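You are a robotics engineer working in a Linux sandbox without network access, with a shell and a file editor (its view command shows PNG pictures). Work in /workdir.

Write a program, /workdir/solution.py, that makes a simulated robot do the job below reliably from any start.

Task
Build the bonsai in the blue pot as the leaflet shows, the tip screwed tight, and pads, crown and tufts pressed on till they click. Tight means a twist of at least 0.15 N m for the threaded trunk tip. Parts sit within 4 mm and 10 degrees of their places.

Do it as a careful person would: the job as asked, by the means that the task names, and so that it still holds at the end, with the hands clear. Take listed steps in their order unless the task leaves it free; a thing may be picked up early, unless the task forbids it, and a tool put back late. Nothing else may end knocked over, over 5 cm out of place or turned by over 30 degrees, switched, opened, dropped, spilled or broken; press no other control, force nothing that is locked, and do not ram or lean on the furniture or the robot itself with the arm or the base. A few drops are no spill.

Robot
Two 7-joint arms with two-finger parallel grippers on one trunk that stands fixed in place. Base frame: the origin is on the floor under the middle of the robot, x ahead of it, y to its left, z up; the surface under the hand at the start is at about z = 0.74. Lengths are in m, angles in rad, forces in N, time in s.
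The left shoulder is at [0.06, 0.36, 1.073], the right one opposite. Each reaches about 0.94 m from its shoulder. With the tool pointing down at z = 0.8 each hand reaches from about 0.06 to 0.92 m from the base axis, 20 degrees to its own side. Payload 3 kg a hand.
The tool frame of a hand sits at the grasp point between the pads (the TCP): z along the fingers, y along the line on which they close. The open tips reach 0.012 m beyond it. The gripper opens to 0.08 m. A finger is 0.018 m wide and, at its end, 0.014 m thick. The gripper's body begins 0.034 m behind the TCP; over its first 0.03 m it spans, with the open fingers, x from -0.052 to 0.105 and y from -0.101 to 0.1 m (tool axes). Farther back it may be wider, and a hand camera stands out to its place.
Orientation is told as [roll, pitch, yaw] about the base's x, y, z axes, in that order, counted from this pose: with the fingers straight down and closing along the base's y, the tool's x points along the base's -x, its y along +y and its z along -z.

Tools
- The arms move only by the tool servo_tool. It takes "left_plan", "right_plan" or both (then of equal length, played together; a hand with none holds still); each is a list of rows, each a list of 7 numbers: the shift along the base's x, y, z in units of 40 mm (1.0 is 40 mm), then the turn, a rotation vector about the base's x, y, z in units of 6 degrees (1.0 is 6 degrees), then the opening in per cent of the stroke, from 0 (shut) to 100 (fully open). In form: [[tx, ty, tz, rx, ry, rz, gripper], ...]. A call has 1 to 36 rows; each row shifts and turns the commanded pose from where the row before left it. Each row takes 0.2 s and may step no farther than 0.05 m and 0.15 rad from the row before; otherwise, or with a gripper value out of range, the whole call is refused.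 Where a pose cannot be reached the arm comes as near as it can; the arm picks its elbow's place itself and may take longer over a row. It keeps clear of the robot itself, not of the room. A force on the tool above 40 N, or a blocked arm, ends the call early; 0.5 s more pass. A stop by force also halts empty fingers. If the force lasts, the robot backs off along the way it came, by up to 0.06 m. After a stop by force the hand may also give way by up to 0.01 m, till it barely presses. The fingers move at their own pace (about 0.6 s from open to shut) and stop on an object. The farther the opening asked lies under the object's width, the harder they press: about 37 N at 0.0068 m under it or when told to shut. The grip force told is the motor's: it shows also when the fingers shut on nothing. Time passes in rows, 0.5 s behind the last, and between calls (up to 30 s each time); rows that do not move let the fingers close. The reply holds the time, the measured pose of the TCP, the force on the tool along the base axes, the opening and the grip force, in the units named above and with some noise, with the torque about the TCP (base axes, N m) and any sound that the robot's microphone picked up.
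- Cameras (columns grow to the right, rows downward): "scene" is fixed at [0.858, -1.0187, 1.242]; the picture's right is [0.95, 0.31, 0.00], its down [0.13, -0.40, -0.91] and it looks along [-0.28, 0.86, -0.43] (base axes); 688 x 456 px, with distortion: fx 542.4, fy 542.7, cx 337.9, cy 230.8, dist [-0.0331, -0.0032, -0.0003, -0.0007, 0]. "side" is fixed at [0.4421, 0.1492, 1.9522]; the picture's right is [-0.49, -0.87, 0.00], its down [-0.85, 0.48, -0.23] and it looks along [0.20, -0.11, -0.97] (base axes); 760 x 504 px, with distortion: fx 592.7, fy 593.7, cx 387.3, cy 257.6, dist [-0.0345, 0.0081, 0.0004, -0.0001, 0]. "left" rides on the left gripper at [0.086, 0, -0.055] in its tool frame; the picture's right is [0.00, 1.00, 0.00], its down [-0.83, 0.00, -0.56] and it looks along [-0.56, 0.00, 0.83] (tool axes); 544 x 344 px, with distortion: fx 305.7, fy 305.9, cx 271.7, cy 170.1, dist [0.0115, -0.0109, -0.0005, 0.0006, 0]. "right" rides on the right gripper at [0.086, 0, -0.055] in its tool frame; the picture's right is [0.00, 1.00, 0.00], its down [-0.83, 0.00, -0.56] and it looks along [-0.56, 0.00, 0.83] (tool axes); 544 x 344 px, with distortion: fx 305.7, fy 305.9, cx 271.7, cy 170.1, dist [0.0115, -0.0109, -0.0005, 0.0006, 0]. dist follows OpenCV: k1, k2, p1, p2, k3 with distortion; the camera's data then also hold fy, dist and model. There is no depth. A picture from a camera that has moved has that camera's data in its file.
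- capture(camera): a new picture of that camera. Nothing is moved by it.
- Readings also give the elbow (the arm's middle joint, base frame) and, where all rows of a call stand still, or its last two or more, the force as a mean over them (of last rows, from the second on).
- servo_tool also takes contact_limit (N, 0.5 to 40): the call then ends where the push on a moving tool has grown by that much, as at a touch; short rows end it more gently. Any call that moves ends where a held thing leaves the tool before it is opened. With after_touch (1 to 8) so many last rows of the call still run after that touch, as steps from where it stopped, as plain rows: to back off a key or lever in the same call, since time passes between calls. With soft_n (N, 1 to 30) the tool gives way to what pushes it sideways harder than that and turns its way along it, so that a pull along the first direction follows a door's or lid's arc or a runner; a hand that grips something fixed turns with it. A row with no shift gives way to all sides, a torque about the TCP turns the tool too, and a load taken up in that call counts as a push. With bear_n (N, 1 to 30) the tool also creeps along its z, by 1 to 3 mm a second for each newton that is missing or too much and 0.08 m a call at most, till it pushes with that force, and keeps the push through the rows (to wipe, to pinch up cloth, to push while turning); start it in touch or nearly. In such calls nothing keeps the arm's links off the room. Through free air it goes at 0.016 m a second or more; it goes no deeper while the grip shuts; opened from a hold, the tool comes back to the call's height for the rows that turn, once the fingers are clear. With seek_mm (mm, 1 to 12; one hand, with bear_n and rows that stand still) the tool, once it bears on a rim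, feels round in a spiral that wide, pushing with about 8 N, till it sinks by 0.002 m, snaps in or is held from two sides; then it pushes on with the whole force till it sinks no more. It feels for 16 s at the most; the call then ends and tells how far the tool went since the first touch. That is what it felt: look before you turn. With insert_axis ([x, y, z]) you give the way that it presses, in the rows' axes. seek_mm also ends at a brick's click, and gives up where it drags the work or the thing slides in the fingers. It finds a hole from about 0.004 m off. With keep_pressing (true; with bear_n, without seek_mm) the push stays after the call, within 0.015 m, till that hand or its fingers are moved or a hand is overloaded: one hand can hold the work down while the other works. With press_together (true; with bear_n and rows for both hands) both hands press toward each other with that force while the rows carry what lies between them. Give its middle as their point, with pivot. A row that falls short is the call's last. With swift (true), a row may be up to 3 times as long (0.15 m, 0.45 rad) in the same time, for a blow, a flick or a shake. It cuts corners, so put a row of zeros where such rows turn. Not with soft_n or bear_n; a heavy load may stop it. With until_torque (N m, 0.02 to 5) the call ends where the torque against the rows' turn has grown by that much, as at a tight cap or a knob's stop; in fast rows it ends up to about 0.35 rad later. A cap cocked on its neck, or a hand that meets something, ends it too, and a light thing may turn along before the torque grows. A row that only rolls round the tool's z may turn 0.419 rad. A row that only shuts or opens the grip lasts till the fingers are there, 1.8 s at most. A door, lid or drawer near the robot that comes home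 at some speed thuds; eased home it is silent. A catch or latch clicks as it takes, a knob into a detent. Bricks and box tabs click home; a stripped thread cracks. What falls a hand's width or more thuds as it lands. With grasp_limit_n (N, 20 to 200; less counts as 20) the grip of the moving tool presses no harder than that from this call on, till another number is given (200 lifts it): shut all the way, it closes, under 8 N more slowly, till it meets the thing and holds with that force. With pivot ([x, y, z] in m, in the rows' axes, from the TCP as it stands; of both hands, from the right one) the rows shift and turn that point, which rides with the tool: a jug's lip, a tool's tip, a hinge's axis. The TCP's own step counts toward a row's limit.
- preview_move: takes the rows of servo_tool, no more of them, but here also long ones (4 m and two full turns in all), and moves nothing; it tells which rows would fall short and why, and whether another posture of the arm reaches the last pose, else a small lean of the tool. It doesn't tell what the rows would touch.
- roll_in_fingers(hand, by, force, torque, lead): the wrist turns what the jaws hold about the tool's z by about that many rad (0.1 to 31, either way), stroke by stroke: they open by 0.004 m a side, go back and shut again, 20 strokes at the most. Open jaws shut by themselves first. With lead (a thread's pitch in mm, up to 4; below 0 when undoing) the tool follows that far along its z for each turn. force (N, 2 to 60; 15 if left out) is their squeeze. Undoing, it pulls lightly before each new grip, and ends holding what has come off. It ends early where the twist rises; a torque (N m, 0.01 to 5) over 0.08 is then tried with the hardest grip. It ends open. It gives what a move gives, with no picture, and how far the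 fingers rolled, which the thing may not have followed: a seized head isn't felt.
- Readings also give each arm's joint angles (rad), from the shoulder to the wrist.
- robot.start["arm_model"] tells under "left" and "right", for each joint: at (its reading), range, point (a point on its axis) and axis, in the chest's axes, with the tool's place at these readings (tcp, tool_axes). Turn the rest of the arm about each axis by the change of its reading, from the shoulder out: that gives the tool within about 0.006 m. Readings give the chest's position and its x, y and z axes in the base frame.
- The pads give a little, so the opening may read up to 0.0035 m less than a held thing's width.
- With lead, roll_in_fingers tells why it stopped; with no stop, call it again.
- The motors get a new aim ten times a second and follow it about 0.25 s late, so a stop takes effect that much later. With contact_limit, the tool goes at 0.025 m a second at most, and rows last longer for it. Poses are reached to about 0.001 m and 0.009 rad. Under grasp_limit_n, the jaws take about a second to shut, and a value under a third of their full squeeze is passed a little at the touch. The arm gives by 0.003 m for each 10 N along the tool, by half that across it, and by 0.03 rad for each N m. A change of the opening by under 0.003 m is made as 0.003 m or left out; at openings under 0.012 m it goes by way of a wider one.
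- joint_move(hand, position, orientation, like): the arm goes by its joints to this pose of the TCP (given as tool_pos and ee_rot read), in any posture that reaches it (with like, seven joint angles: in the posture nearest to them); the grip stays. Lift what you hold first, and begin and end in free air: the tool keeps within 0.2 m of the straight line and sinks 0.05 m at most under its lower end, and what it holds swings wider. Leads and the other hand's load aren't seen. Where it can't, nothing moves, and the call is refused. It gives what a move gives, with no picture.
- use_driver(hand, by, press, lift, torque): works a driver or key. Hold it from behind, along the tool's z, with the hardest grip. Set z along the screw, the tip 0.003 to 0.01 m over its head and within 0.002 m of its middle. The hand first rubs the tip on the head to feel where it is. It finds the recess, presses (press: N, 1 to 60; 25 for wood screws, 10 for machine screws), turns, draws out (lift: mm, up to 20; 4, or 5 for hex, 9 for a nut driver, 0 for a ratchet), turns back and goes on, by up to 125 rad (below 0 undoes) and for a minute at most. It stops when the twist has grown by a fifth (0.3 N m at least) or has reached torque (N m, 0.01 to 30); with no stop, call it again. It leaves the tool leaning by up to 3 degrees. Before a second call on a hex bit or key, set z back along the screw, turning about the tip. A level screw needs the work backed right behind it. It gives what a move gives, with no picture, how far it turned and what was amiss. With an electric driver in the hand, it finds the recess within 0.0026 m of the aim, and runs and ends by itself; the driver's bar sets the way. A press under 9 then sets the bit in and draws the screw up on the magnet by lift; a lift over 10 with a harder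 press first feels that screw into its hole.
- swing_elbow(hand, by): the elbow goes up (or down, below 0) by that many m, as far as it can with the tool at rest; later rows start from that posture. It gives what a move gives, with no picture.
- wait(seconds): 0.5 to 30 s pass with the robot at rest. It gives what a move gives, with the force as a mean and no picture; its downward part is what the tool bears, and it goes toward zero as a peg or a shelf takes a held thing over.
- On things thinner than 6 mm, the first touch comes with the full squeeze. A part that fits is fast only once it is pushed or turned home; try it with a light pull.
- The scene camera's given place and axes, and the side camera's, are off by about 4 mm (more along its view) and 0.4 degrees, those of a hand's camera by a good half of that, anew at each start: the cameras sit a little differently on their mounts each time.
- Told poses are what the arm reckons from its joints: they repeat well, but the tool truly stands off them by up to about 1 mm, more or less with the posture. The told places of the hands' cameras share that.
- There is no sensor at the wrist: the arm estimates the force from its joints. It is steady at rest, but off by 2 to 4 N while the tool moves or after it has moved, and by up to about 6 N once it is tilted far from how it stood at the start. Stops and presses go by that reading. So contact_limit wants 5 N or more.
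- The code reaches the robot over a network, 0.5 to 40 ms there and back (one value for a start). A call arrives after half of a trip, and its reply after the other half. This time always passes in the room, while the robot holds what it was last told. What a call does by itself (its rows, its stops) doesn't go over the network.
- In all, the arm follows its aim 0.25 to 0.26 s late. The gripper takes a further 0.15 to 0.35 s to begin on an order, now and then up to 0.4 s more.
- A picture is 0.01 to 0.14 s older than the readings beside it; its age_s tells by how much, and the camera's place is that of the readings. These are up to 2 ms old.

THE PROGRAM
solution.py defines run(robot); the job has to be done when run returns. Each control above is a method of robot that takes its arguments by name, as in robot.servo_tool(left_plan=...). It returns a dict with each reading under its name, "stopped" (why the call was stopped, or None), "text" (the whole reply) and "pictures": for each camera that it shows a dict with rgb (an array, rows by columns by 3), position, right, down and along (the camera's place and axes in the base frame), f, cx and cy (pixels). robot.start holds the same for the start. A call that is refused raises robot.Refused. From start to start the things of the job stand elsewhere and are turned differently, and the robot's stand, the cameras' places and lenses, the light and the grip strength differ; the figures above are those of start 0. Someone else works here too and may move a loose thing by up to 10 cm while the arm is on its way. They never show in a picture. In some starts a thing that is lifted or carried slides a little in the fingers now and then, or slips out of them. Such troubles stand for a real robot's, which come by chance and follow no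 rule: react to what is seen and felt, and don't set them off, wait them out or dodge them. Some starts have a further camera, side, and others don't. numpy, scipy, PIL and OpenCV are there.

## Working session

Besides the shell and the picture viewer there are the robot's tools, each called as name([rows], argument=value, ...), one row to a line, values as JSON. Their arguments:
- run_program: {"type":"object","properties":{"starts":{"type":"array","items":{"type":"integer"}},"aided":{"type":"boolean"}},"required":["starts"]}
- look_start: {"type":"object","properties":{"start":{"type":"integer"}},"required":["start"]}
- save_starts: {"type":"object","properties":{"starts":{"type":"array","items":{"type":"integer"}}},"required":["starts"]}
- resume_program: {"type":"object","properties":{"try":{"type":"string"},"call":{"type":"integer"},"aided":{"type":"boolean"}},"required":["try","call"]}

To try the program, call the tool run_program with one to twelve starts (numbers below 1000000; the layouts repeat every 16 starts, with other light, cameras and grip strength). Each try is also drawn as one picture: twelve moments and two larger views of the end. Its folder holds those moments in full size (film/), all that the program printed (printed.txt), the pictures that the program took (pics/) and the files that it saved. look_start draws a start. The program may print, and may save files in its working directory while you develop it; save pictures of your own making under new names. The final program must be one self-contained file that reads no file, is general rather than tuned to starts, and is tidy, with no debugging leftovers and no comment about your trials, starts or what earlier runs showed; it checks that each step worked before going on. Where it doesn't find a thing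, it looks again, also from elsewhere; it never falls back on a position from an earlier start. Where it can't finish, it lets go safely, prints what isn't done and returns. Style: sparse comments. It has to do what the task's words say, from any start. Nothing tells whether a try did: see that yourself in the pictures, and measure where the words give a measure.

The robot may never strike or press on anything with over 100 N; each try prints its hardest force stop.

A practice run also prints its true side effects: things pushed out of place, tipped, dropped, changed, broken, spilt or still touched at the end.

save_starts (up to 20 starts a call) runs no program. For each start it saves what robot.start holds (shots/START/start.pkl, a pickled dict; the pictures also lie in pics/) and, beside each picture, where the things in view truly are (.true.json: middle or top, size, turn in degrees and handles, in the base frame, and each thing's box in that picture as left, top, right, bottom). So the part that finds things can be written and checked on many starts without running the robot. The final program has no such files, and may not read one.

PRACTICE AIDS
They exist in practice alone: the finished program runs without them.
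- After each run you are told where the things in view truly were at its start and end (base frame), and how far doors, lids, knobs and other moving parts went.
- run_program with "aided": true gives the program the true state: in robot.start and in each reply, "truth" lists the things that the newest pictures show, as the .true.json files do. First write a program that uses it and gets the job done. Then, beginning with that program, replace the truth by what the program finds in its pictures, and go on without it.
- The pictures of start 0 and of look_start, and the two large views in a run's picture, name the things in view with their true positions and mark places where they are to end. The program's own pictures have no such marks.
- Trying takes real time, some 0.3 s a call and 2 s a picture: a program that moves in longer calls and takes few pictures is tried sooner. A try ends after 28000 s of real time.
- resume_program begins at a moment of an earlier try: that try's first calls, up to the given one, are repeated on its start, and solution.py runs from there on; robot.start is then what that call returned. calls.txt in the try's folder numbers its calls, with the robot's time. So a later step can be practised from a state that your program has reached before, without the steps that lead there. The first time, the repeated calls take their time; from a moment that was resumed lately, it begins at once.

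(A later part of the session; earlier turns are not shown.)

```bash
cd /workdir; cat src/d_arm.py src/e_hand.py
```

```text
# ---------------------------------------------------------------- reach and clearance

class Chain:
    """An arm's kinematics, for many postures at once."""

    def __init__(self, model, chest):
        self.at, self.range = np.array(model["at"]), np.array(model["range"])
        self.axis = unit(np.array(model["axis"]) @ chest[:3, :3].T)
        self.point = apply(chest, model["point"])
        self.tool = chest @ pose(Rotation.from_matrix(np.array(model["tool_axes"]).T).as_matrix(), model["tcp"])
        shoulder, elbow, wrist = self.point[[1, 3, 5]]
        self.wrist, self.span = apply(inverse(self.tool), wrist), norm(elbow - shoulder) + norm(wrist - elbow)

    def within_reach(self, goals):
        """A quick test: whether the stretched arm is long enough."""
        shoulder = np.einsum("nji,nj->ni", goals[:, :3, :3], self.point[1] - goals[:, :3, 3])
        aside = np.linalg.norm(shoulder[:, :2], axis=1) - norm(self.wrist[:2])
        return np.hypot(aside, shoulder[:, 2] - self.wrist[2]) < self.span

    def forward(self, q):
        """Tool poses, and each joint's axis and a point on it."""
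        T = np.tile(np.eye(4), (len(q), 1, 1))
        axes, points, step = np.zeros((len(q), 7, 3)), np.zeros((len(q), 7, 3)), T.copy()
        for j, (axis, point) in enumerate(zip(self.axis, self.point)):
            axes[:, j], points[:, j] = T[:, :3, :3] @ axis, T[:, :3, :3] @ point + T[:, :3, 3]
            step[:, :3, :3] = Rotation.from_rotvec(np.outer(q[:, j] - self.at[j], axis)).as_matrix()
            step[:, :3, 3] = point - step[:, :3, :3] @ point
            T = T @ step
        return T @ self.tool, axes, points

    def solve(self, goals, seed=None):
        """Postures for the goals with the elbow up, and how far each keeps from the joints' ends (below 0: missed)."""
        low, high = self.range.T
        q = np.tile(self.at if seed is None else seed, (len(goals), 1))
        for _ in range(30):
            T, axes, points = self.forward(q)
            spin = Rotation.from_matrix(goals[:, :3, :3] @ T[:, :3, :3].transpose(0, 2, 1)).as_rotvec()
            miss = np.c_[goals[:, :3, 3] - T[:, :3, 3], 0.3 * spin]
            J = np.concatenate([np.cross(axes, T[:, None, :3, 3] - points), 0.3 * axes], -1)
            drift = -q * [0, 0, 0.3, 0, 0.05, 0, 0]
            rest = miss - np.einsum("nji,nj->ni", J, drift)
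            step = drift + (J @ np.linalg.solve(J.transpose(0, 2, 1) @ J + 4e-4 * np.eye(6), rest[..., None]))[..., 0]
            q = q + step / np.maximum(np.abs(step[:, :6]).max(1, keepdims=True) / 0.35, 1)
            q[:, :6] = np.clip(q[:, :6], low[:6] + [0, 0, 0, STRAIGHT, 0, 0], high[:6])
        middle = (low[6] + high[6]) / 2
        q[:, 6] = (q[:, 6] - middle + np.pi) % (2 * np.pi) - np.pi + middle
        slack = np.minimum(q - low - [0, 0, 0, STRAIGHT, 0, 0, 0], high - q).min(1)
        missed = np.linalg.norm(miss, axis=1)
        return np.clip(q, low, high), np.where(missed < 0.002, slack, -missed)

    def links(self, q, swivel):
        """Balls that cover the wrist and the forearm, which may stand that far turned about the tool."""
        _, axes, points = self.forward(q)
        wrist, elbow, inward = points[:, 5], points[:, 3], -np.sign(self.point[1, 1]) * axes[:, 5]
        centres = np.stack([wrist + (elbow - wrist) * along + inward * aside for along, aside in FOREARM], 1)
        swing = np.cross(axes[:, 6, None], centres - points[:, 6, None]) * swivel
        centres = np.hstack([centres - swing, centres, centres + swing])
        return np.dstack([centres, np.full(centres.shape[:2], 0.057)])


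FOREARM = [(0, 0), (0.25, 0), (0.5, 0), (0.75, 0), (0, 0.07), (0.17, 0.07), (0.35, 0.05)]  # share of its length, m inward
STRAIGHT = 0.42  # the elbow's reading, above its lower end, at full stretch
# The hand in the tool frame, as boxes (x0, x1, y0, y1, z0, z1) with a rounding radius, in mm.
HAND_BOXES = [(-20, 20, -101, 101, -45, -34, 0), (-27, 27, -102, 102, -60, -45, 0), (-32, 32, -103, 103, -107, -60, 0),
              (-53, -28, -16, 16, -85, -44, 0), (73, 106, -16, 16, -86, -50, 0), (28, 55, -8, 8, -102, -78, 0),
              (55, 80, -8, 8, -92, -68, 0), (-25, 25, -92, 92, -140, -107, 0), (0, 0, 0, 0, -215, -112, 46)]


def hand_boxes(width):
    """The middles, half sizes and radii of the fingers' and the hand's boxes."""
    y = width / 2 / MM
    fingers = [(-x, x, *sorted((s * (y + y0), s * (y + y1))), z0, z1, 0) for s in (-1, 1)
               for x, y0, y1, z0, z1 in ((9.5, 0, 15, -10, 12), (10, 4, 21, -20, -10), (11, 8, 27, -34, -20))]
    boxes = np.array(fingers + HAND_BOXES, float) * MM
    return (boxes[:, 1:6:2] + boxes[:, 0:6:2]) / 2, (boxes[:, 1:6:2] - boxes[:, 0:6:2]) / 2, boxes[:, 6]


def placed(T, balls):
    return np.c_[apply(T, balls[:, :3]), balls[:, 3]]


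def hand_height(tools, width):
    """For each tool pose, the height of the hand's lowest point."""
    centre, half, radius = hand_boxes(width)
    up = tools[:, 2, :3]
    return (tools[:, 2, 3, None] + up @ centre.T - np.abs(up) @ half.T - radius).min(1)


def hand_gap(tools, width, balls):
    """For each tool pose, the least distance from the hand to the balls."""
    centre, half, radius = hand_boxes(width)
    gap = np.full(len(tools), 0.1)
    for i, T in enumerate(tools):
        local = (balls[:, :3] - T[:3, 3]) @ T[:3, :3]
        near = np.all(np.abs(local - [0.026, 0, -0.125]) < np.array([0.12, 0.145, 0.18]) + balls[:, 3:], 1)
        if near.any():
            outside = np.abs(local[near, None] - centre) - half
            depth = np.linalg.norm(np.maximum(outside, 0), axis=-1) + np.minimum(outside.max(-1), 0)
            gap[i] = (depth - radius - balls[near, 3:]).min()
    return gap


def ball_gap(movers, balls):
    """For each set of moving balls, its least distance to the fixed ones."""
    if not len(balls):
        return np.full(len(movers), 0.1)
    return np.array([(cdist(m[:, :3], balls[:, :3]) - m[:, 3:] - balls[:, 3]).min() for m in movers])


# ---------------------------------------------------------------- one arm with its hand and camera

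FAST, SLOW, CREEP = 0.04, 0.005, 0.002  # m a row
TOUCH = 8.0
OPEN = 0.08


class Trouble(Exception):
    """A step went wrong and has to be begun afresh."""


class Hand:
    def __init__(self, robot, name, readings):
        self.robot, self.name, self.readings = robot, name, readings
        chest = pose(np.array(robot.start["chest axes"]).T, robot.start["chest position"])
        self.chain = Chain(robot.start["arm_model"][name], chest)
        self.side = 1 if name == "left" else -1
        self.home, self.off_limits = facing((0.33, self.side * 0.48, 1.08)), np.zeros((0, 4))
        self.mount, self.gain = np.zeros(7), np.ones(3)
        self.aim, self.opening = self.tool, OPEN
        self.part = self.hold = self.seen = None  # what is held, its pose in the tool frame, and as the camera has it
        self.gripped, self.clicked = 0.0, False
        self.camera = inverse(self.tool) @ self.view(robot.start["pictures"][name]).told

    @property
    def tool(self):
        R = Rotation.from_euler("xyz", self.readings[self.name + "_ee_rot"]).as_matrix()
        return pose(R @ DOWNWARD, self.readings[self.name + "_tool_pos"])

    @property
    def width(self):
        return self.readings[self.name + "_gripper_width"]

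    @property
    def joints(self):
        return np.array(self.readings[self.name + "_joint angles"])

    @property
    def lost(self):
        return self.part is not None and self.width < max(self.gripped - 0.009, 0.002)

    def check_load(self):
        if self.lost:
            raise Trouble(f"the {self.part.kind} slipped out")

    def note(self, reply):
        self.readings.update(reply)
        self.clicked |= any(sound in str(reply.get("heard")) for sound in ("snap", "click"))
        if reply["stopped"]:
            self.aim = self.tool
        if self.part is not None and "left the tool" in str(reply["stopped"]):
            self.gripped = np.inf
        return reply

    def play(self, steps, **options):
        rows = [[*map(float, d[:3] / 0.04), *map(float, np.degrees(d[3:]) / 6), float(100 * self.opening / OPEN)]
                for d in steps]
        for first in range(0, len(rows), 36):
            reply = self.note(self.robot.servo_tool(**{self.name + "_plan": rows[first:first + 36]}, **options))
            if reply["stopped"]:
                break
        return reply

    def follow(self, *legs, **options):
        """Goes straight from pose to pose; each leg is a pose and the length of its rows."""
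        lag = difference(self.tool, self.aim)
        at, steps = nudged(self.aim, lag * (0.3 if norm(lag[:3]) < 0.002 else 1)), []
        for T, step in legs:
            d = difference(T, at)
            n = int(max(1, np.ceil(norm(d[:3]) / step), np.ceil(norm(d[3:]) / 0.14)))
            at, steps = T, steps + [d / n] * n
        self.aim = at
        return self.play(steps, **options)

    def go(self, T, step=FAST):
        self.go_through((T, step))

    def go_through(self, *legs):
        stopped = self.follow(*legs)["stopped"]
        self.check_load()
        if stopped:
            raise Trouble(f"the {self.name} arm met something")

    def settle(self, T):
        for _ in range(3):
            self.go(T, 0.015)
            if norm(difference(self.tool, T)[:3]) < 0.0006:
                break

    def feel(self, T):
        """Goes to T slowly, ending at a touch; tells how far it stayed off."""
        way = T[:3, 3] - self.tool[:3, 3]
        near = [(shifted(T, -unit(way) * 0.014), SLOW)] if norm(way) > 0.018 else []
        self.follow(*near, (T, CREEP), contact_limit=TOUCH)
        return norm(T[:3, 3] - self.tool[:3, 3])

    def rise(self, by, step=0.015):
        self.go(shifted(self.tool, UP * by), step)

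    def jaws(self, opening):
        self.opening = min(opening, OPEN)
        self.play([np.zeros(6)])

    def press(self, force, seek=0):
        """Bears straight down, feeling round for a hole if asked."""
        options = {"seek_mm": seek} if seek else {}
        self.play([np.zeros(6)] * (3 if seek else 7), bear_n=force, insert_axis=[0, 0, -1], **options)
        self.aim = self.tool

    def twist(self, torque, squeeze):
        """Grips and turns clockwise a little; tells whether the twist grew to that torque."""
        self.opening = 0.0
        self.play([np.zeros(6)], grasp_limit_n=squeeze)
        reply = self.play([np.r_[0, 0, 0, -0.05 * UP]] * 14, until_torque=torque)
        self.aim = self.tool
        return "torque" in str(reply["stopped"])

    def turn_wrist(self, angle):
        """Turns the last joint to that reading."""
        by, axis = angle - self.joints[6], self.chain.forward(self.joints[None])[1][0, 6]
        rows = int(abs(by) / 0.14) + 1
        self.play([np.r_[0, 0, 0, axis * by / rows]] * rows)
        self.aim = self.tool

    def view(self, picture):
        return View(picture, self.mount, self.gain, self.tool, self.width, self.part and (self.part.kind, self.hold))

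    def look(self):
        return self.view(self.robot.capture(camera=self.name)["pictures"][self.name])

    def parked_balls(self):
        """The parked hand and forearm as an obstacle to the other arm."""
        body = balls_at(apply(self.home, [[0.02, y, z] for y in (-0.06, 0.06) for z in (-0.04, -0.12)]), 0.09)
        return np.vstack([body, self.chain.links(self.chain.solve(self.home[None])[0], 0.1)[0]])

    def rate(self, tools, width, balls, floor, top):
        """The cost of coming down on each pose from `top` above it: tight room, strained joints and crossing over count."""
        room, slack = np.full((2, len(tools)), 1.0)
        balls = np.vstack([balls, self.off_limits + [0, 0, 0, 0.03]])
        alive = np.flatnonzero((hand_height(tools, width) > floor + 0.0012) & self.chain.within_reach(tools))
        for rise in (0, top, *np.arange(0.012, top, 0.018)):
            poses = pose(None, UP * rise) @ tools[alive]
            room[alive] = np.minimum(room[alive], hand_gap(poses, width, balls) + 0.002 * (rise == 0))
            alive, poses = alive[room[alive] > 0.0028], poses[room[alive] > 0.0028]
            if len(alive) and rise in (0, top):
                postures, spare = self.chain.solve(poses)
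                slack[alive] = np.minimum(slack[alive], spare)
                room[alive] = np.minimum(room[alive], self.arm_gap(postures, balls, floor, 0.15))
                alive = alive[(room[alive] > 0.0028) & (slack[alive] > 0.1)]
        cost = np.full(len(tools), np.inf)
        cost[alive] = (0.8 * ramp(room, 0.008, 0.003) + 0.1 * ramp(room, 0.03, 0) + 0.7 * ramp(slack, 0.5, 0.1)
                       + ramp(-self.side * tools[:, 1, 3], 0.05, 0.4))[alive]
        return cost

    def clears(self, tool, balls, floor):
        tools = np.array([tool, shifted(tool, UP * 0.02)])
        width = self.opening or self.width
        return hand_height(tools, width)[0] > floor and hand_gap(tools, width, balls).min() > -0.0005

    def fingertips(self):
        """Balls just beyond the ends of the fingers."""
        return balls_at(apply(self.tool, [[0, s * (self.width / 2 + 0.007), 0.012] for s in (-1, 1)]) - UP * 0.003, 0.004)

    def arm_gap(self, postures, balls, floor, swivel):
        links = self.chain.links(postures, swivel)
        return np.minimum(ball_gap(links, balls[balls[:, 2] > floor + 0.03]), links[..., 2].min(1) - floor - 0.09) - 0.005

    def travel(self, goal, balls, floor):
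        """Goes up, across by the joints and down, no higher than it takes to keep clear."""
        best, width, balls = None, max(self.width, self.opening), np.vstack([balls, self.off_limits])
        for height in floor + np.arange(0.06, 0.45, 0.03):
            ends = np.array([shifted(T, UP * max(0, height - T[2, 3])) for T in (self.tool, goal)])
            first, last = self.chain.solve(ends[:1], self.joints)[0], self.chain.solve(ends[1:])[0]
            postures = first + np.linspace(0, 1, int(np.abs(last - first).max() / 0.03) + 3)[:, None] * (last - first)
            tools = self.chain.forward(postures)[0]
            room = np.min([hand_gap(tools, width, balls), hand_height(tools, width) - floor,
                           self.arm_gap(postures, balls, floor, 0.3)], 0)
            if self.part is not None:
                load = np.array([placed(T @ self.hold, BALLS[self.part.kind]) for T in tools])
                room = np.minimum(room, np.minimum(ball_gap(load, balls), load[..., 2].min(1) - floor - 0.02))
            along = np.linalg.norm(tools[:, None, :3, 3] - ends[:, :3, 3], axis=-1).min(1)
            turned = np.minimum(*(np.abs(postures - q).max(1) for q in (first, last)))
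            spare = (room - np.minimum(0.002 + 0.5 * along + 0.05 * turned, 0.022)).min()
            if best is None or spare > best[0]:
                best = spare, tools
            if spare > 0:
                break
        spare, tools = best
        if spare < -0.015:
            raise Trouble(f"no clear way for the {self.name} arm")
        self.run_through(tools, goal)

    def raise_elbow(self):
        """Brings the elbow back up where the arm has drifted from the posture that its plans assume."""
        planned = self.chain.forward(self.chain.solve(self.tool[None])[0])[2][0, 3]
        for _ in range(3):
            off = planned - self.readings[self.name + "_elbow"]
            if norm(off) > 0.035 and off[2] > 0.003:
                self.note(self.robot.swing_elbow(hand=self.name, by=0.15))

    def run_through(self, tools, goal):
        way = [tools[0]]
        for T, after in zip(tools[1:], tools[2:]):
            d = difference(after, way[-1])
            if norm(d[:3]) > FAST or norm(d[3:]) > 0.14:
                way.append(T)
        self.go_through((way[0], 0.03), *((T, FAST) for T in way + [tools[-1]]))
        self.raise_elbow()
        if norm(difference(self.tool, goal)[:3]) > 0.002:
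            self.go(goal, 0.025)
        miss = difference(self.tool, goal)
        if norm(miss[:3]) > 0.006 or norm(miss[3:]) > 0.05:
            raise Trouble(f"the {self.name} arm fell short")
```

```bash
cd /workdir; cat src/c_view.py src/f_find.py; cat tmp/dev.py
```

```text
# ---------------------------------------------------------------- pictures and edge fitting

MOUNT_SPREAD = np.array([0.003, 0.003, 0.003, 0.005, 0.005, 0.005, 0.0015])


def ramp(x, low, high):
    return np.clip((x - low) / (high - low), 0, 1)


def stone_colour(view, red, blue, bright):
    """Greyer than the table round about, and not in deep shade."""
    around = [cv2.resize(cv2.medianBlur(np.uint8(np.clip(x[::3, ::3], 0, 255)), 31), x.shape[::-1]).astype(np.float32)
              for x in (blue * 250 + 128, bright * 150)]
    greyer = blue - np.maximum((around[0] - 128) / 250, -0.02)
    return ramp(greyer, 0.02, 0.06) * ramp(np.abs(red), 0.16, 0.1) * ramp(bright * 150 / (around[1] + 1), 0.55, 0.75)


COLOURS = {
    "table": lambda view, r, b, v: ramp(np.abs(r), 0.2, 0.12) * ramp(np.abs(b - 0.06), 0.26, 0.18) * ramp(v, 0.5, 0.65),
    "board": lambda view, r, b, v: ramp(np.abs(r - 0.2), 0.2, 0.14) * ramp(np.abs(b + 0.4), 0.28, 0.22) * ramp(v, 0.5, 0.65),
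    "rim": lambda view, r, b, v: ramp(b - r, 0.15, 0.4) * ramp(r, 0, -0.1),
    "leaf": lambda view, r, b, v: ramp(r, -0.12, -0.26) * ramp(b, 0, -0.12),
    "lime": lambda view, r, b, v: ramp(r, -0.12, -0.26) * ramp(b - r, -0.05, -0.3),
    "pad": lambda view, r, b, v: view.layer("leaf") * (1 - view.layer("lime")),
    "tuft": lambda view, r, b, v: ramp(r, 0.22, 0.38) * ramp(b, 0.16, 0.27),
    "bark": lambda view, r, b, v: ramp(v, 0.68, 0.48) * ramp(r - b, 0.05, 0.17) * ramp(r, 0, 0.1),
    "red": lambda view, r, b, v: ramp(r, 0.6, 0.8) * ramp(np.abs(b), 0.27, 0.17) * ramp(v, 0.35, 0.5),
    "yellow": lambda view, r, b, v: ramp(b, -0.55, -0.75) * ramp(np.abs(r - 0.05), 0.25, 0.15) * ramp(v, 0.45, 0.6),
    "blue": lambda view, r, b, v: ramp(b, 0.3, 0.48) * ramp(r, -0.15, -0.28) * ramp(v, 0.4, 0.55),
    "orange": lambda view, r, b, v: ramp(r, 0.33, 0.48) * ramp(b, -0.25, -0.42) * ramp(v, 0.45, 0.6),
    "white": lambda view, r, b, v: ramp(np.abs(r + 0.02), 0.18, 0.1) * ramp(b, -0.02, 0.06) * ramp(v, 0.6, 0.9),
    "stone": stone_colour,
}


class View:
    """A picture with its camera; `mount` is the hand's shared correction of the told camera pose."""

    def __init__(self, picture, mount, gain, tool, width, load=None):
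        self.rgb = cv2.GaussianBlur(np.asarray(picture["rgb"], np.float32), (0, 0), 0.6)
        self.size = np.array(self.rgb.shape[1::-1])
        axes = np.array([picture[k] for k in ("right", "down", "along")], float).T
        self.told = pose(Rotation.from_matrix(axes).as_matrix(), picture["position"])
        self.told_focal = np.array([picture["f"], picture.get("fy", picture["f"])], float)
        self.centre = np.array([picture["cx"], picture["cy"]], float)
        self.dist = np.array(picture.get("dist", np.zeros(5)), float)
        self.mount, self.gain, self.tool, self.width, self.load = mount, gain, tool, width, load
        self.layers = {}

    @property
    def camera(self):
        return self.told @ nudged(np.eye(4), self.mount[:6])

    @property
    def focal(self):
        return self.told_focal * (1 + self.mount[6])

    def local(self, points):
        camera = self.camera
        return (np.asarray(points, float) - camera[:3, 3]) @ camera[:3, :3]

    def project(self, points):
        q = self.local(points)
        z = np.maximum(q[..., 2], 1e-3)
        x, y = q[..., 0] / z, q[..., 1] / z
        k1, k2, p1, p2, k3 = self.dist
        r2 = np.minimum(x * x + y * y, 1.5)
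        k = 1 + r2 * (k1 + r2 * (k2 + r2 * k3))
        xy = np.stack([x * k + 2 * p1 * x * y + p2 * (r2 + 2 * x * x),
                       y * k + 2 * p2 * x * y + p1 * (r2 + 2 * y * y)], -1)
        return xy * self.focal + self.centre

    def rays(self, pixels):
        matrix = np.array([[self.focal[0], 0, self.centre[0]], [0, self.focal[1], self.centre[1]], [0, 0, 1]])
        xy = cv2.undistortPoints(np.asarray(pixels, float).reshape(-1, 1, 2), matrix, self.dist).reshape(-1, 2)
        return unit(np.c_[xy, np.ones(len(xy))] @ self.camera[:3, :3].T)

    def at_height(self, pixels, z):
        rays, eye = self.rays(pixels), self.camera[:3, 3]
        return eye + rays * ((z - eye[2]) / np.minimum(rays[:, 2], -0.05))[:, None]

    def inside(self, uv, margin=2):
        return np.all((uv >= margin) & (uv <= self.size - 1 - margin), -1)

    def sample(self, uv, image=None):
        image = self.rgb if image is None else image
        grid = np.asarray(uv, np.float32).reshape(len(uv), -1, 2)
        values = cv2.remap(image, grid, None, cv2.INTER_LINEAR, borderMode=cv2.BORDER_REPLICATE)
        return values.reshape(uv.shape[:-1] + image.shape[2:])

    def paint(self, canvas, points, value):
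        if np.all(self.local(points)[:, 2] > 0.005):
            corners = np.clip(self.project(points), -3000, 3000).astype(np.float32)
            cv2.fillConvexPoly(canvas, np.int32(cv2.convexHull(corners) * 16), value, shift=4)

    @cached_property
    def colour(self):
        """Redness, blueness and brightness, all against the table's."""
        rgb = self.rgb * np.float32(self.gain) + 0.03
        return np.log(rgb[..., 0] / rgb[..., 1]), np.log(rgb[..., 2] / rgb[..., 1]), rgb.max(-1)

    def layer(self, name):
        """How well each pixel has the named colour, from 0 to 1."""
        if name not in self.layers:
            self.layers[name] = COLOURS[name](self, *self.colour)
        return self.layers[name]

    def mask(self, bodies=()):
        """The pixels behind the hand's own fingers, what they hold, and the given convex bodies."""
        bodies = [*bodies, *(apply(self.tool, piece) for piece in finger_pieces(self.width))]
        if self.load is not None:
            kind, hold = self.load
            bodies += MODELS[kind].bodies(self.tool @ hold)
        mask = np.zeros(self.rgb.shape[:2], np.uint8)
        for body in bodies:
            self.paint(mask, body, 1)
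        return cv2.dilate(mask, np.ones((9, 9), np.uint8)) > 0

    def from_tool(self):
        """The same picture in the tool's frame, with the load unmasked."""
        view = copy(self)
        view.told, view.tool, view.load = inverse(self.tool) @ self.told, np.eye(4), None
        return view


def outline(view, model, T, hidden=None, spacing=2.5):
    """Visible contour samples of a model: (corner a, corner b, blend, image normal, material)."""
    world = apply(T, model.points)
    uv = view.project(world)
    ahead = view.local(world)[:, 2] > 0.005
    layer = np.zeros(view.rgb.shape[:2], np.uint8)
    found = []
    for material, index in model.pieces:
        if not ahead[index].all() or np.abs(uv[index]).max() > 3000:
            continue
        hull = index[cv2.convexHull(uv[index].astype(np.float32), returnPoints=False).ravel()]
        cv2.fillConvexPoly(layer, np.int32(uv[hull] * 16), material, shift=4)
        if material == BLANK:
            continue
        after = np.roll(hull, -1)
        side = uv[after] - uv[hull]
        length = np.linalg.norm(side, axis=1) + 1e-9
        ends = np.cumsum(length)
        along = np.arange(spacing / 2, ends[-1], spacing)
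        k = np.searchsorted(ends, along)
        normal = side[k, ::-1] / length[k, None] * [1, -1]
        found.append((hull[k], after[k], 1 - (ends[k] - along) / length[k], normal, np.full(len(k), material)))
    if not found:
        return None
    a, b, blend, normal, material = (np.concatenate(x) for x in zip(*found))
    at = uv[a] + (uv[b] - uv[a]) * blend[:, None]
    keep = view.inside(at, 4)
    inner, outer = (np.int32(np.clip(at + normal * s, 0, view.size - 1) + 0.5) for s in (-1.5, 2))
    keep &= (layer[inner[:, 1], inner[:, 0]] == material) & (layer[outer[:, 1], outer[:, 0]] != material)
    beyond = layer[outer[:, 1], outer[:, 0]]
    keep &= beyond != BLANK
    for covering, covered in COVERS:
        keep &= (material != covered) | (beyond != covering)
    if hidden is not None:
        keep &= ~hidden[inner[:, 1], inner[:, 0]] & ~hidden[outer[:, 1], outer[:, 0]]
    return tuple(x[keep] for x in (a, b, blend, normal, material)) if keep.any() else None


def edge_strength(view, at, normal, material, offsets):
    """How much like the material's border the picture looks at each offset along the normals."""
    steps = np.r_[offsets[0] - 1, offsets[0] - 0.5, offsets, offsets[-1] + 0.5, offsets[-1] + 1]
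    line = at[:, None] + normal[:, None] * steps[:, None]
    across = normal[:, None, ::-1] * [1, -1]
    colour = sum(view.sample(line + across * k) for k in (-1, 0, 1)) / 3
    change = colour[:, :-4] - colour[:, 4:]
    level = (colour[:, :-4] + colour[:, 4:]).mean(-1) / 2 + 25
    strength = np.zeros(change.shape[:2])
    for m in np.unique(material):
        rows, mix = material == m, MATERIALS[m]
        strength[rows] = change[rows] @ mix if np.any(mix) else np.linalg.norm(change[rows], axis=-1) * 0.6
    return strength, level


def find_edges(view, at, normal, material, reach):
    """The nearest clear border along each normal: (pixels, weights)."""
    offsets = np.arange(-reach, reach + 0.1, 0.5)
    strength, level = edge_strength(view, at, normal, material, offsets)
    peak = (strength[:, 1:-1] >= strength[:, :-2]) & (strength[:, 1:-1] > strength[:, 2:])
    contrast = (strength / level)[:, 1:-1]
    merit = peak * np.clip(contrast, 0, 0.5) * np.exp(-0.5 * (offsets[1:-1] / (0.7 * reach)) ** 2)
    best, rows = merit.argmax(1), np.arange(len(at))
    low, mid, high = (strength[rows, best + k] for k in range(3))
    offset = offsets[best + 1] + 0.25 * (high - low) / np.maximum(2 * mid - low - high, 1e-6)
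    weight = (merit[rows, best] > 0) * np.clip((contrast[rows, best] - 0.03) / 0.12, 0, 1)
    return at + normal * np.where(weight > 0, offset, 0)[:, None], weight


class Fit:
    """A fitted pose, and for each contour sample its material and whether it was seen."""

    def __init__(self, T, material=(), seen=(), latest=0):
        self.T, self.material, self.seen, self.latest = T, np.array(material), np.array(seen), latest

    def share(self, *materials):
        seen = self.seen[np.isin(self.material, materials)] if materials else self.seen
        return float(seen.mean()) if len(seen) else 0.0

    def belied(self, least):
        """Whether the latest picture should show the contour but shows less than that share of it."""
        return self.latest > 15 and self.seen[-self.latest:].mean() < least


def fit_pose(model, start, views, spread, reaches=(6, 4, 3, 2), hidden=None, mounts=(), fingers=False):
    """Slides the model's contours onto the pictures' edges.

    spread is the doubt about the start (shift, turn); `mounts` are refined too, if asked with the fingers' help."""
    T = start
    hidden = hidden or [view.mask() for view in views]
    spread = np.concatenate([spread] + [MOUNT_SPREAD] * len(mounts))
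    for reach in reaches:
        blocks = [edge_equations(view, model, T, mask, reach, mounts) for view, mask in zip(views, hidden)]
        blocks += [edge_equations(view.from_tool(), finger_model(view.width), None, None, reach, mounts)
                   for view in views if fingers]
        blocks = [block for block in blocks if block is not None]
        if not blocks:
            return Fit(T)
        J, miss, weight, noise, material = (np.concatenate(x) for x in zip(*blocks))
        offset = np.concatenate([difference(T, start), *mounts])
        step = np.zeros(len(spread))
        for _ in range(5):
            w = (weight / noise) ** 2 / (1 + ((miss + J @ step) / np.maximum(noise, reach / 4)) ** 2) / 4
            step = -np.linalg.solve((J.T * w) @ J + np.diag(spread ** -2), (J.T * w) @ miss + offset / spread ** 2)
        T = nudged(T, step[:6])
        for i, mount in enumerate(mounts):
            mount += step[6 + 7 * i:13 + 7 * i]
    return Fit(T, material, (weight > 0.2) & (np.abs(miss + J @ step) < 1.5 * noise), len(blocks[-1][0]))


def edge_equations(view, model, T, hidden, reach, mounts):
    """Per contour sample: its miss's derivatives, the miss, its weight, noise and material. No T: a fixed model."""
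    steps, T = ([], np.eye(4)) if T is None else (np.eye(6) * 1e-5, T)
    samples = outline(view, model, T, hidden)
    if samples is None:
        return None
    a, b, blend, normal, material = samples
    local = model.points[a] + (model.points[b] - model.points[a]) * blend[:, None]
    at = view.project(apply(T, local))
    noise = np.hypot(0.4, ROUGHNESS[material] * view.focal[0] / view.local(apply(T, local))[:, 2])
    edge, weight = find_edges(view, at, normal, material, max(reach, np.round(2 * np.median(noise))))
    J = np.zeros((len(at), 6 + 7 * len(mounts)))
    for i, step in enumerate(steps):
        J[:, i] = ((view.project(apply(nudged(T, step), local)) - at) * normal).sum(1) / 1e-5
    for k, mount in enumerate(mounts):
        for i in range(7 if mount is view.mount else 0):
            mount[i] += 1e-5
            J[:, 6 + 7 * k + i] = ((view.project(apply(T, local)) - at) * normal).sum(1) / 1e-5
            mount[i] -= 1e-5
    return J, ((at - edge) * normal).sum(1), weight, noise, material


# ---------------------------------------------------------------- finding things on the table

CELL = 0.0025
TABLE_HEIGHT, BOARD_HEIGHT = 0.74, 0.009
TIP_LEAN = np.radians(112)  # the tip rests on its taper


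class Grid:
    """A patch of the table seen from above."""

    def __init__(self, low, high):
        self.low = np.array(low, float)
        self.xy = np.stack(np.meshgrid(*(np.arange(a, b, CELL) for a, b in zip(low, high)), indexing="ij"), -1)

    def at(self, z):
        return np.dstack([self.xy, np.full(self.xy.shape[:2], z)])

    def fuse(self, views, hidden, z, *names):
        """The named colours at height z, averaged over the views; near, steep views count most."""
        points = self.at(z)
        total, weights = np.zeros((len(names), *points.shape[:2])), np.full(points.shape[:2], 1e-6)
        for view, mask in zip(views, hidden):
            uv, way = view.project(points), view.camera[:3, 3] - points
            weight = view.inside(uv) * (1 - view.sample(uv, np.float32(mask)))
            weight = weight * (0.3 * way[..., 2] / (way ** 2).sum(-1)) ** 3
            for layer, name in zip(total, names):
                layer += weight * view.sample(uv, view.layer(name))
            weights += weight
        return total / weights

    def peaks(self, score, least, apart):
        """The cells of a score's peaks, the highest first."""
        score, found = score.copy(), []
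        while score.max() > least and len(found) < 16:
            best = np.unravel_index(score.argmax(), score.shape)
            found.append(best)
            score[np.linalg.norm(self.xy - self.xy[best], axis=-1) < apart] = 0
        return found


def disc_mean(image, radius):
    n = int(radius / CELL) + 1
    kernel = ramp(np.hypot(*np.mgrid[-n:n + 1, -n:n + 1]), radius / CELL + 0.5, radius / CELL - 0.5)
    return cv2.filter2D(image, -1, kernel / kernel.sum())


def largest_patch(mask):
    _, labels, stats, _ = cv2.connectedComponentsWithStats(np.uint8(mask))
< truncated lines 306-413 >
..., hidden):
        uv = view.project(points)
        seen = view.inside(uv) * (1 - view.sample(uv, np.float32(mask)))
        lines = cv2.GaussianBlur(view.layer("bark"), (0, 0), 1) - cv2.GaussianBlur(view.layer("bark"), (0, 0), 8)
        score += 1.5 * (seen * (view.sample(uv, lines) - 0.05)).mean(1)
    return [pose(R, disc - R @ middle) for R in turns[np.argsort(-score)[:3]]]


def grounded(kind, T, floor):
    return shifted(T, UP * (floor - apply(T, MODELS[kind].points)[:, 2].min()))


def middle_of(kind):
    return UP * PROFILES[kind][-1][0] * 0.45 * MM


def resting(kind, xy, floor, tilt=0.0, yaw=0.0):
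    """The pose of a round part with its middle over xy."""
    R = yawed(yaw) @ turn([0, tilt, 0])
    return grounded(kind, pose(R, np.r_[xy, 0] - R @ middle_of(kind)), floor)


def postures(kind):
    """The tilts and yaws in which a round part can lie."""
    side = [(TIP_LEAN if kind == "tip" else np.pi / 2, yaw) for yaw in np.radians(np.arange(0, 360, 30))]
    return [(0, 0), *side] + [(np.pi, 0)] * (kind in LEAFY)


def underside_seen(kind, T, views, hidden):
    """From -1 to 1: whether the pictures show the smooth underside with its dark socket where this pose has it."""
    radius, votes = PROFILES[kind][0][1], []
    smooth = apply(T, np.vstack([ring(0, 0, 0, r, 24) for r in np.linspace(6, 0.8 * radius, 4)]) * MM)
    socket = apply(T, np.vstack([ring(0, 0, 0, r, 12) for r in (0, 1.5, 3)]) * MM)
    for view, mask in zip(views, hidden):
        uv = view.project(smooth)
        if unit(T[:3, 3] - view.camera[:3, 3]) @ T[:3, 2] > 0.35 and view.inside(uv).all() and not view.sample(
                uv, np.uint8(mask)).any():
            low, middle, high = np.percentile(view.sample(uv).sum(-1), [15, 50, 85])
            votes.append(high - low < 0.2 * middle and view.sample(view.project(socket)).sum(-1).min() < 0.75 * middle)
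    return 2 * np.mean(votes) - 1 if votes else 0.0


def fit_posture(kind, middles, views, hidden):
    """The best fit of a round part that may lie any way up, with its middle near one of these points."""
    fits = []
    for middle, (tilt, yaw) in product(middles, postures(kind)):
        R = yawed(yaw) @ turn([0, tilt, 0])
        fit = fit_pose(MODELS[kind], pose(R, middle - R @ middle_of(kind)), views, doubt(0.006, 0.006, 0.06, 0.2),
                       (12, 9, 6, 4, 3), hidden)
        merit = fit.seen.sum() / (len(fit.seen) + 20) + 0.04 * (tilt == 0)
        fits.append((merit + 0.3 * underside_seen(kind, fit.T, views, hidden) if kind in LEAFY else merit, fit))
    return max(fits, key=lambda pair: pair[0])[1]


class Part:
    """A loose part; it is not `sure` where it may have tumbled, and `perched` where it lies on the pot."""

    def __init__(self, kind, T, sure=True, perched=False):
        self.kind, self.T, self.sure, self.perched = kind, T, sure, perched

    @property
    def astray(self):
        """Whether it has to be put on the table the right way up before it can be built in."""
        return self.perched or self.kind not in (*SECTIONS, "tip") and tilt_of(self.T) > 0.25

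    @property
    def next_tilt(self):
        """How to lay it down: the tip as it lay, a tumbled part so that it rocks onto its foot or first its side."""
        tilt = tilt_of(self.T)
        if self.kind == "tip":
            return TIP_LEAN * (tilt > 1.2)
        return 0.0 if tilt < 0.8 else np.radians(20 if tilt < 2.1 else 103)


def find_parts(grid, views, hidden, floor_at, wanted, known=()):
    """The loose parts of the wanted kinds; the known ones help to tell the rocks apart."""
    floor = floor_at(grid.low)
    leaf, lime, tuft, stone, bark, *ground = grid.fuse(views, hidden, floor + 0.014,
                                                       "leaf", "lime", "tuft", "stone", "bark", "table", "board")
    tuft = tuft * (disc_mean(np.maximum(*ground), 0.035) > 0.25)

    def fit_at(cell, kind, ways=((0, 0),), spread=doubt(0.004, 0.0005, 0.01, 0.001)):
        xy = grid.xy[cell]
        return fit_best(MODELS[kind], [resting(kind, xy, floor_at(xy), *way) for way in ways],
                        *best_views(views, hidden, np.r_[xy, floor]), spread, (6, 5, 3, 2))

    blobs = [("crown" if disc_mean(lime, 0.018)[cell] > 0.55 else "pad", cell)
             for cell in grid.peaks(disc_mean(leaf, 0.022), 0.4, 0.04)]
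    blobs += [("tuft", cell) for cell in grid.peaks(disc_mean(tuft, 0.012) - disc_mean(tuft, 0.035), 0.35, 0.025)]
    parts = []
    for kind, cell in blobs:
        if fit_at(cell, kind).share() > 0.85:
            parts.append(Part(kind, resting(kind, grid.xy[cell], floor_at(grid.xy[cell]))))
        elif (fit := fit_at(cell, kind, postures(kind))).share() > 0.55:
            parts.append(Part(kind, fit.T, sure=False))

    names = [name for name in SECTIONS if name in wanted]
    for name, colour in zip(names, grid.fuse(views, hidden, floor + 0.03, *names)):
        score = disc_mean(colour, SECTIONS[name][2] * MM) * ramp(disc_mean(bark, 0.03), 0.02, 0.1)
        fits = []
        for cell in grid.peaks(score - disc_mean(colour, 0.03), 0.15, 0.03)[:3]:
            disc = np.r_[grid.xy[cell], floor_at(grid.xy[cell]) + SECTION_HEIGHT * MM]
            near = best_views(views, hidden, disc)
            starts = section_starts(name, disc, *near, floor)
            fits.append(fit_best(MODELS[name], starts, *near, doubt(0.005, 0.005, 0.2, 0.1)))
        parts += [Part(name, fit.T) for fit in sorted(fits, key=Fit.share)[-1:] if fit.share() > 0.45]

    def unclaimed(colour, radius, least):
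        taken = np.vstack([[9, 9, 9, 0]] + [placed(part.T, BALLS[part.kind]) for part in parts])
        cells = grid.peaks(disc_mean(colour, radius) - disc_mean(colour, 0.035), least, 0.025)
        return [cell for cell in cells if np.linalg.norm(taken[:, :2] - grid.xy[cell], axis=1).min() > 0.007]

    if "tip" in wanted:
        fits = [fit_at(cell, "tip", postures("tip"), doubt(0.004, 0.002, 0.1, 0.3))
                for cell in unclaimed(bark, 0.011, 0.25)[:4]]
        parts += [Part("tip", grounded("tip", fit.T, floor_at(fit.T[:2, 3])))
                  for fit in sorted(fits, key=Fit.share)[-1:] if fit.share() > 0.45]

    rocks, cells = [kind for kind in HOLLOWS if kind in wanted], unclaimed(stone, 0.009, 0.25)[:6]
    if rocks and cells:
        fits = [[fit_at(cell, kind) for kind in rocks] for cell in cells]
        radii = np.sqrt([disc_mean(stone, 0.022)[cell] for cell in cells]) * 23
        merit = np.array([[fit.share() for fit in row] for row in fits]) - 2 * np.abs(
            np.log(radii[:, None] / [HOLLOWS[kind][2] for kind in rocks]))
        merit += [[any(part.kind == kind and norm(part.T[:2, 3] - grid.xy[cell]) < 0.01 for part in known)
                   for kind in rocks] for cell in cells]
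        parts += [Part(rocks[k], fits[i][k].T) for i, k in zip(*linear_sum_assignment(-merit)) if merit[i, k] > 0]
    return parts


# ================================================================ DEV
import time as _time, pickle as _pickle
np.set_printoptions(precision=1, suppress=True, linewidth=200)
_R = {'calls': 0, 'states': {}}
_LOG = open("log.txt", "w")
def _log(*a):
    print(f"[{_R['r'].get('t', 0):.0f}|{_time.process_time():.0f}|c{_R['calls']}]", *a, flush=True, file=_LOG)
def _p(T): return f"{T[:3, 3] * 1e3} z{T[:3, 2].round(2).tolist()} h{np.degrees(heading(T[:3, 0])):.1f}"
def _d(A, B):
    d = difference(A, B); return f"{d[:3] * 1e3}mm {np.degrees(d[3:])}deg"
def _wrap(cls, name, after):
    f = getattr(cls, name)
    def g(self, *a, **k):
        return after(f, self, *a, **k)
    setattr(cls, name, g)
class _Count:
    def __init__(s, r): s.r = r; s.start = r.start; s.Refused = r.Refused
    def __getattr__(s, k):
        f = getattr(s.r, k)
        def g(**a):
            _R['calls'] += 1
            return f(**a)
        return g
def _init(f, self, robot):
    f(self, _Count(robot)); _R['r'] = self.hands[0].readings; _R['b'] = self; _R['n'] = 0
_wrap(Builder, '__init__', _init)
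def _note(f, self, reply):
    st = str(reply['stopped'])
    if (reply['stopped'] and 'changed by as' not in st) or reply.get('heard') or 'fingers rolled' in reply:
        _log('   ', self.name, 'stopped:', st[:150], '| heard', reply.get('heard'), 'F', reply[self.name + '_force'], 'w', reply[self.name + '_gripper_width'], 'z', reply[self.name + '_tool_pos'][2],
             [(k[-12:], v) for k, v in reply.items() if 'went' in k or 'rolled' in k])
    return f(self, reply)
_wrap(Hand, 'note', _note)
def _look(f, self):
    pic = self.robot.capture(camera=self.name)["pictures"][self.name]
    v = self.view(pic); _R['n'] += 1; v.n = _R['n']
    _R.setdefault('views', {})[v.n] = (self.name, {k: x for k, x in pic.items() if k != 'rgb'}, self.mount.copy(), self.gain.copy(), v.tool, v.width, v.load)
    return v
_wrap(Hand, 'look', _look)
_fit = fit_pose
_fb = fit_best
def fit_best(model, starts, views, hidden, spread, reaches=(5, 3, 2)):
    tag, _R['tag'] = _R.get('tag'), None
    try: fit = _fb(model, starts, views, hidden, spread, reaches)
    finally: _R['tag'] = tag
    _rec(model, starts[0], views, fit); return fit
def fit_pose(model, start, views, *a, **k):
    return _rec(model, start, views, _fit(model, start, views, *a, **k))
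def _rec(model, start, views, fit):
    if _R.get('tag'):
        _log('  ', _R['tag'], [v.n for v in views], _d(fit.T, start), f"share {fit.share():.2f} n{len(fit.seen)} last {fit.seen[-fit.latest:].mean() if fit.latest else 0:.2f} n{fit.latest}")
        _R.setdefault('fits', []).append((_R['tag'], [v.n for v in views], model.points.astype('f4'), model.pieces, start, fit.T))
    return fit
def _tag(name):
    def w(f, self, *a, **k):
        _R['tag'] = name
        try: return f(self, *a, **k)
        finally: _R['tag'] = None
    return w
def _insp(f, self, part):
    f(self, part); _log('inspect', part.kind, _p(part.T), part.sure, part in self.bench.loose, _R['n'])
_wrap(Builder, 'inspect', _insp)
def _perch(f, self, kind, views):
    fit = f(self, kind, views); _log('perched', kind, [v.n for v in views], _p(fit.T), f'{fit.share():.2f} n{len(fit.seen)}')
    _R.setdefault('fits', []).append(('perch', [v.n for v in views], MODELS[kind].points, MODELS[kind].pieces, fit.T, fit.T)); return fit
_wrap(Bench, 'find_perched', _perch)
for _n in ('refit_part', 'refit_pot', 'refit_built'): _wrap(Builder, _n, _tag(_n[6:]))
_fh = Builder.fit_held
Builder.fit_held = staticmethod(lambda *a: _tag('held')(lambda s, *a: _fh(*a), None, *a))
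def _state(self):
    b = self.bench
    return _pickle.dumps((dict(b.__dict__, loose=[(p.kind, p.T) for p in b.loose], built=len(b.built)), self.pot_home,
                          [(h.mount, h.gain, h.aim, h.opening) for h in self.hands]))
def _stock(f, self):
    f(self); b = self.bench
    _log('pot', _p(b.pot), 'mounts', [(h.mount * 1e3) for h in self.hands])
    _log('loose', len(b.loose), [(p.kind, *(p.T[:2, 3] * 1e3).round().astype(int).tolist(), round(np.degrees(tilt_of(p.T)))) for p in b.loose])
    _R['states'][_R['calls']] = _state(self)
    if 'bench' not in _R:
        _R['bench'] = _pickle.dumps((dict(b.__dict__, loose=[(p.kind, p.T) for p in b.loose], built=[]), {k: v for k, v in self.hands[0].robot.start.items() if k != 'pictures'}))
        open('bench.pkl', 'wb').write(_R['bench'])
_wrap(Builder, 'take_stock', _stock)
def _take(f, self, part, p):
    T = p.hold.T
    _log('plan', part.kind, p.hand.name, f"cost {p.cost:.2f} lean {np.degrees(np.arctan2(-T[0, 2], -T[2, 2])):.0f} w {p.hold.width * 1e3:.0f} at {apply(T, grip_point(part.kind)) * 1e3} drop {p.hold.drop * 1e3:.0f}", 'from', _p(p.start @ inverse(T)), 'to', _p(p.goal @ inverse(T)))
    r = f(self, part, p)
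    _log('  took' if r else '  REPLAN', part.kind, 'w', p.hand.width, 'grip', p.hand.readings[p.hand.name + '_finger_force'])
    return r
_wrap(Builder, 'take', _take)
def _say(name, text):
    def w(f, self, *a, **k):
        _log('>>', name, text(self, *a)); return f(self, *a, **k)
    _wrap(Builder, name, w)
_say('move_aside', lambda s, p, *a: (p.kind, p.T[:2, 3] * 1e3))
_say('shift_pot', lambda s, T: _d(T, s.bench.pot))
_say('make_room', lambda s: '')
_say('confirm', lambda *a: '')
_say('straighten', lambda s, st: round(np.degrees(st.askew), 1))
_wrap(Hand, 'raise_elbow', lambda f, s: (lambda q, c: (f(s), _R['calls'] > c + 1 and _log('    elbow', _R['calls'] - c, s.name, q.round(2).tolist(), s.joints.round(2).tolist())))(s.joints, _R['calls']))
_lower = Builder.lower
def _lw(hand, goal, by):
    h = _lower(hand, goal, by); _R['goal'] = goal
    _log(f'  lowered to {h * 1e3:.1f} (asked {by * 1e3:.0f}) off', _d(hand.tool @ hand.hold, goal), 'F', hand.readings[hand.name + '_force'], 'w', hand.width); return h
Builder.lower = staticmethod(_lw)
def _press(f, self, force, seek=0):
    f(self, force, seek); _log(f'  pressed {force} seek {seek} off', _d(self.tool @ self.hold, _R['goal']), 'F', self.readings[self.name + '_force'], 'w', self.width)
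_wrap(Hand, 'press', _press)
def _do(f, self, step):
    _log('==', self.steps.index(step), step.name); _R['states'][_R['calls']] = _state(self); f(self, step)
_wrap(Builder, 'do', _do)
_print = print
def print(*a, **k):
    _print(*a, **k)
    if 'file' not in k:
        _print('!!!', *a, file=_LOG, flush=True)
        import sys, traceback
        if sys.exc_info()[0] not in (None, Trouble): _print(traceback.format_exc(), file=_LOG, flush=True)
def _rt(f, self, tools, goal):
    try: f(self, tools, goal)
    finally:
        q = self.chain.solve(goal[None])[0][0]
        if np.abs(q - self.joints).max() > 0.8 or norm(difference(self.tool, goal)[:3]) > 0.003:
            _log('    travel', self.name, _d(self.tool, goal), 'ik', q.round(2).tolist(), 'real', self.joints.round(2).tolist())
_wrap(Hand, 'run_through', _rt)
_run = run
def _dump(): _pickle.dump({k: _R.get(k) for k in ('views', 'fits', 'states')}, open('dev.pkl', 'wb'))
def run(robot):
    try: _run(robot)
    finally: _dump()
def _resume(robot, folder, call):
    start = _pickle.load(open(f'/workdir/runs/{folder}/bench.pkl', 'rb'))[1]
    start['pictures'] = _pickle.load(open('/workdir/shots/0/start.pkl', 'rb'))['pictures']
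    d, home, hs = _pickle.loads(_pickle.load(open(f'/workdir/runs/{folder}/dev.pkl', 'rb'))['states'][call])
    class R:
        def __getattr__(s, k): return getattr(robot, k)
    r = R(); r.start = start
    B = Builder(r)
    B.hands[0].readings.update(robot.start)
    b = B.bench; b.__dict__.update(d); b.loose = [Part(*p) for p in d['loose']]; b.built = B.steps[:d['built']]; B.pot_home = home; b.map_obstacles()
    for h, (m, g, aim, o) in zip(B.hands, hs):
        h.mount[:] = m; h.gain[:] = g; h.aim = aim; h.opening = o; h.camera = pose(np.array([[0, 1, 0], [-.8305, 0, -.557], [-.557, 0, .8305]]).T, [.086, 0, -.055])
    _R['calls'] = call; _R['bench'] = 1
    open('bench.pkl', 'wb').write(open(f'/workdir/runs/{folder}/bench.pkl', 'rb').read())
    return B
```

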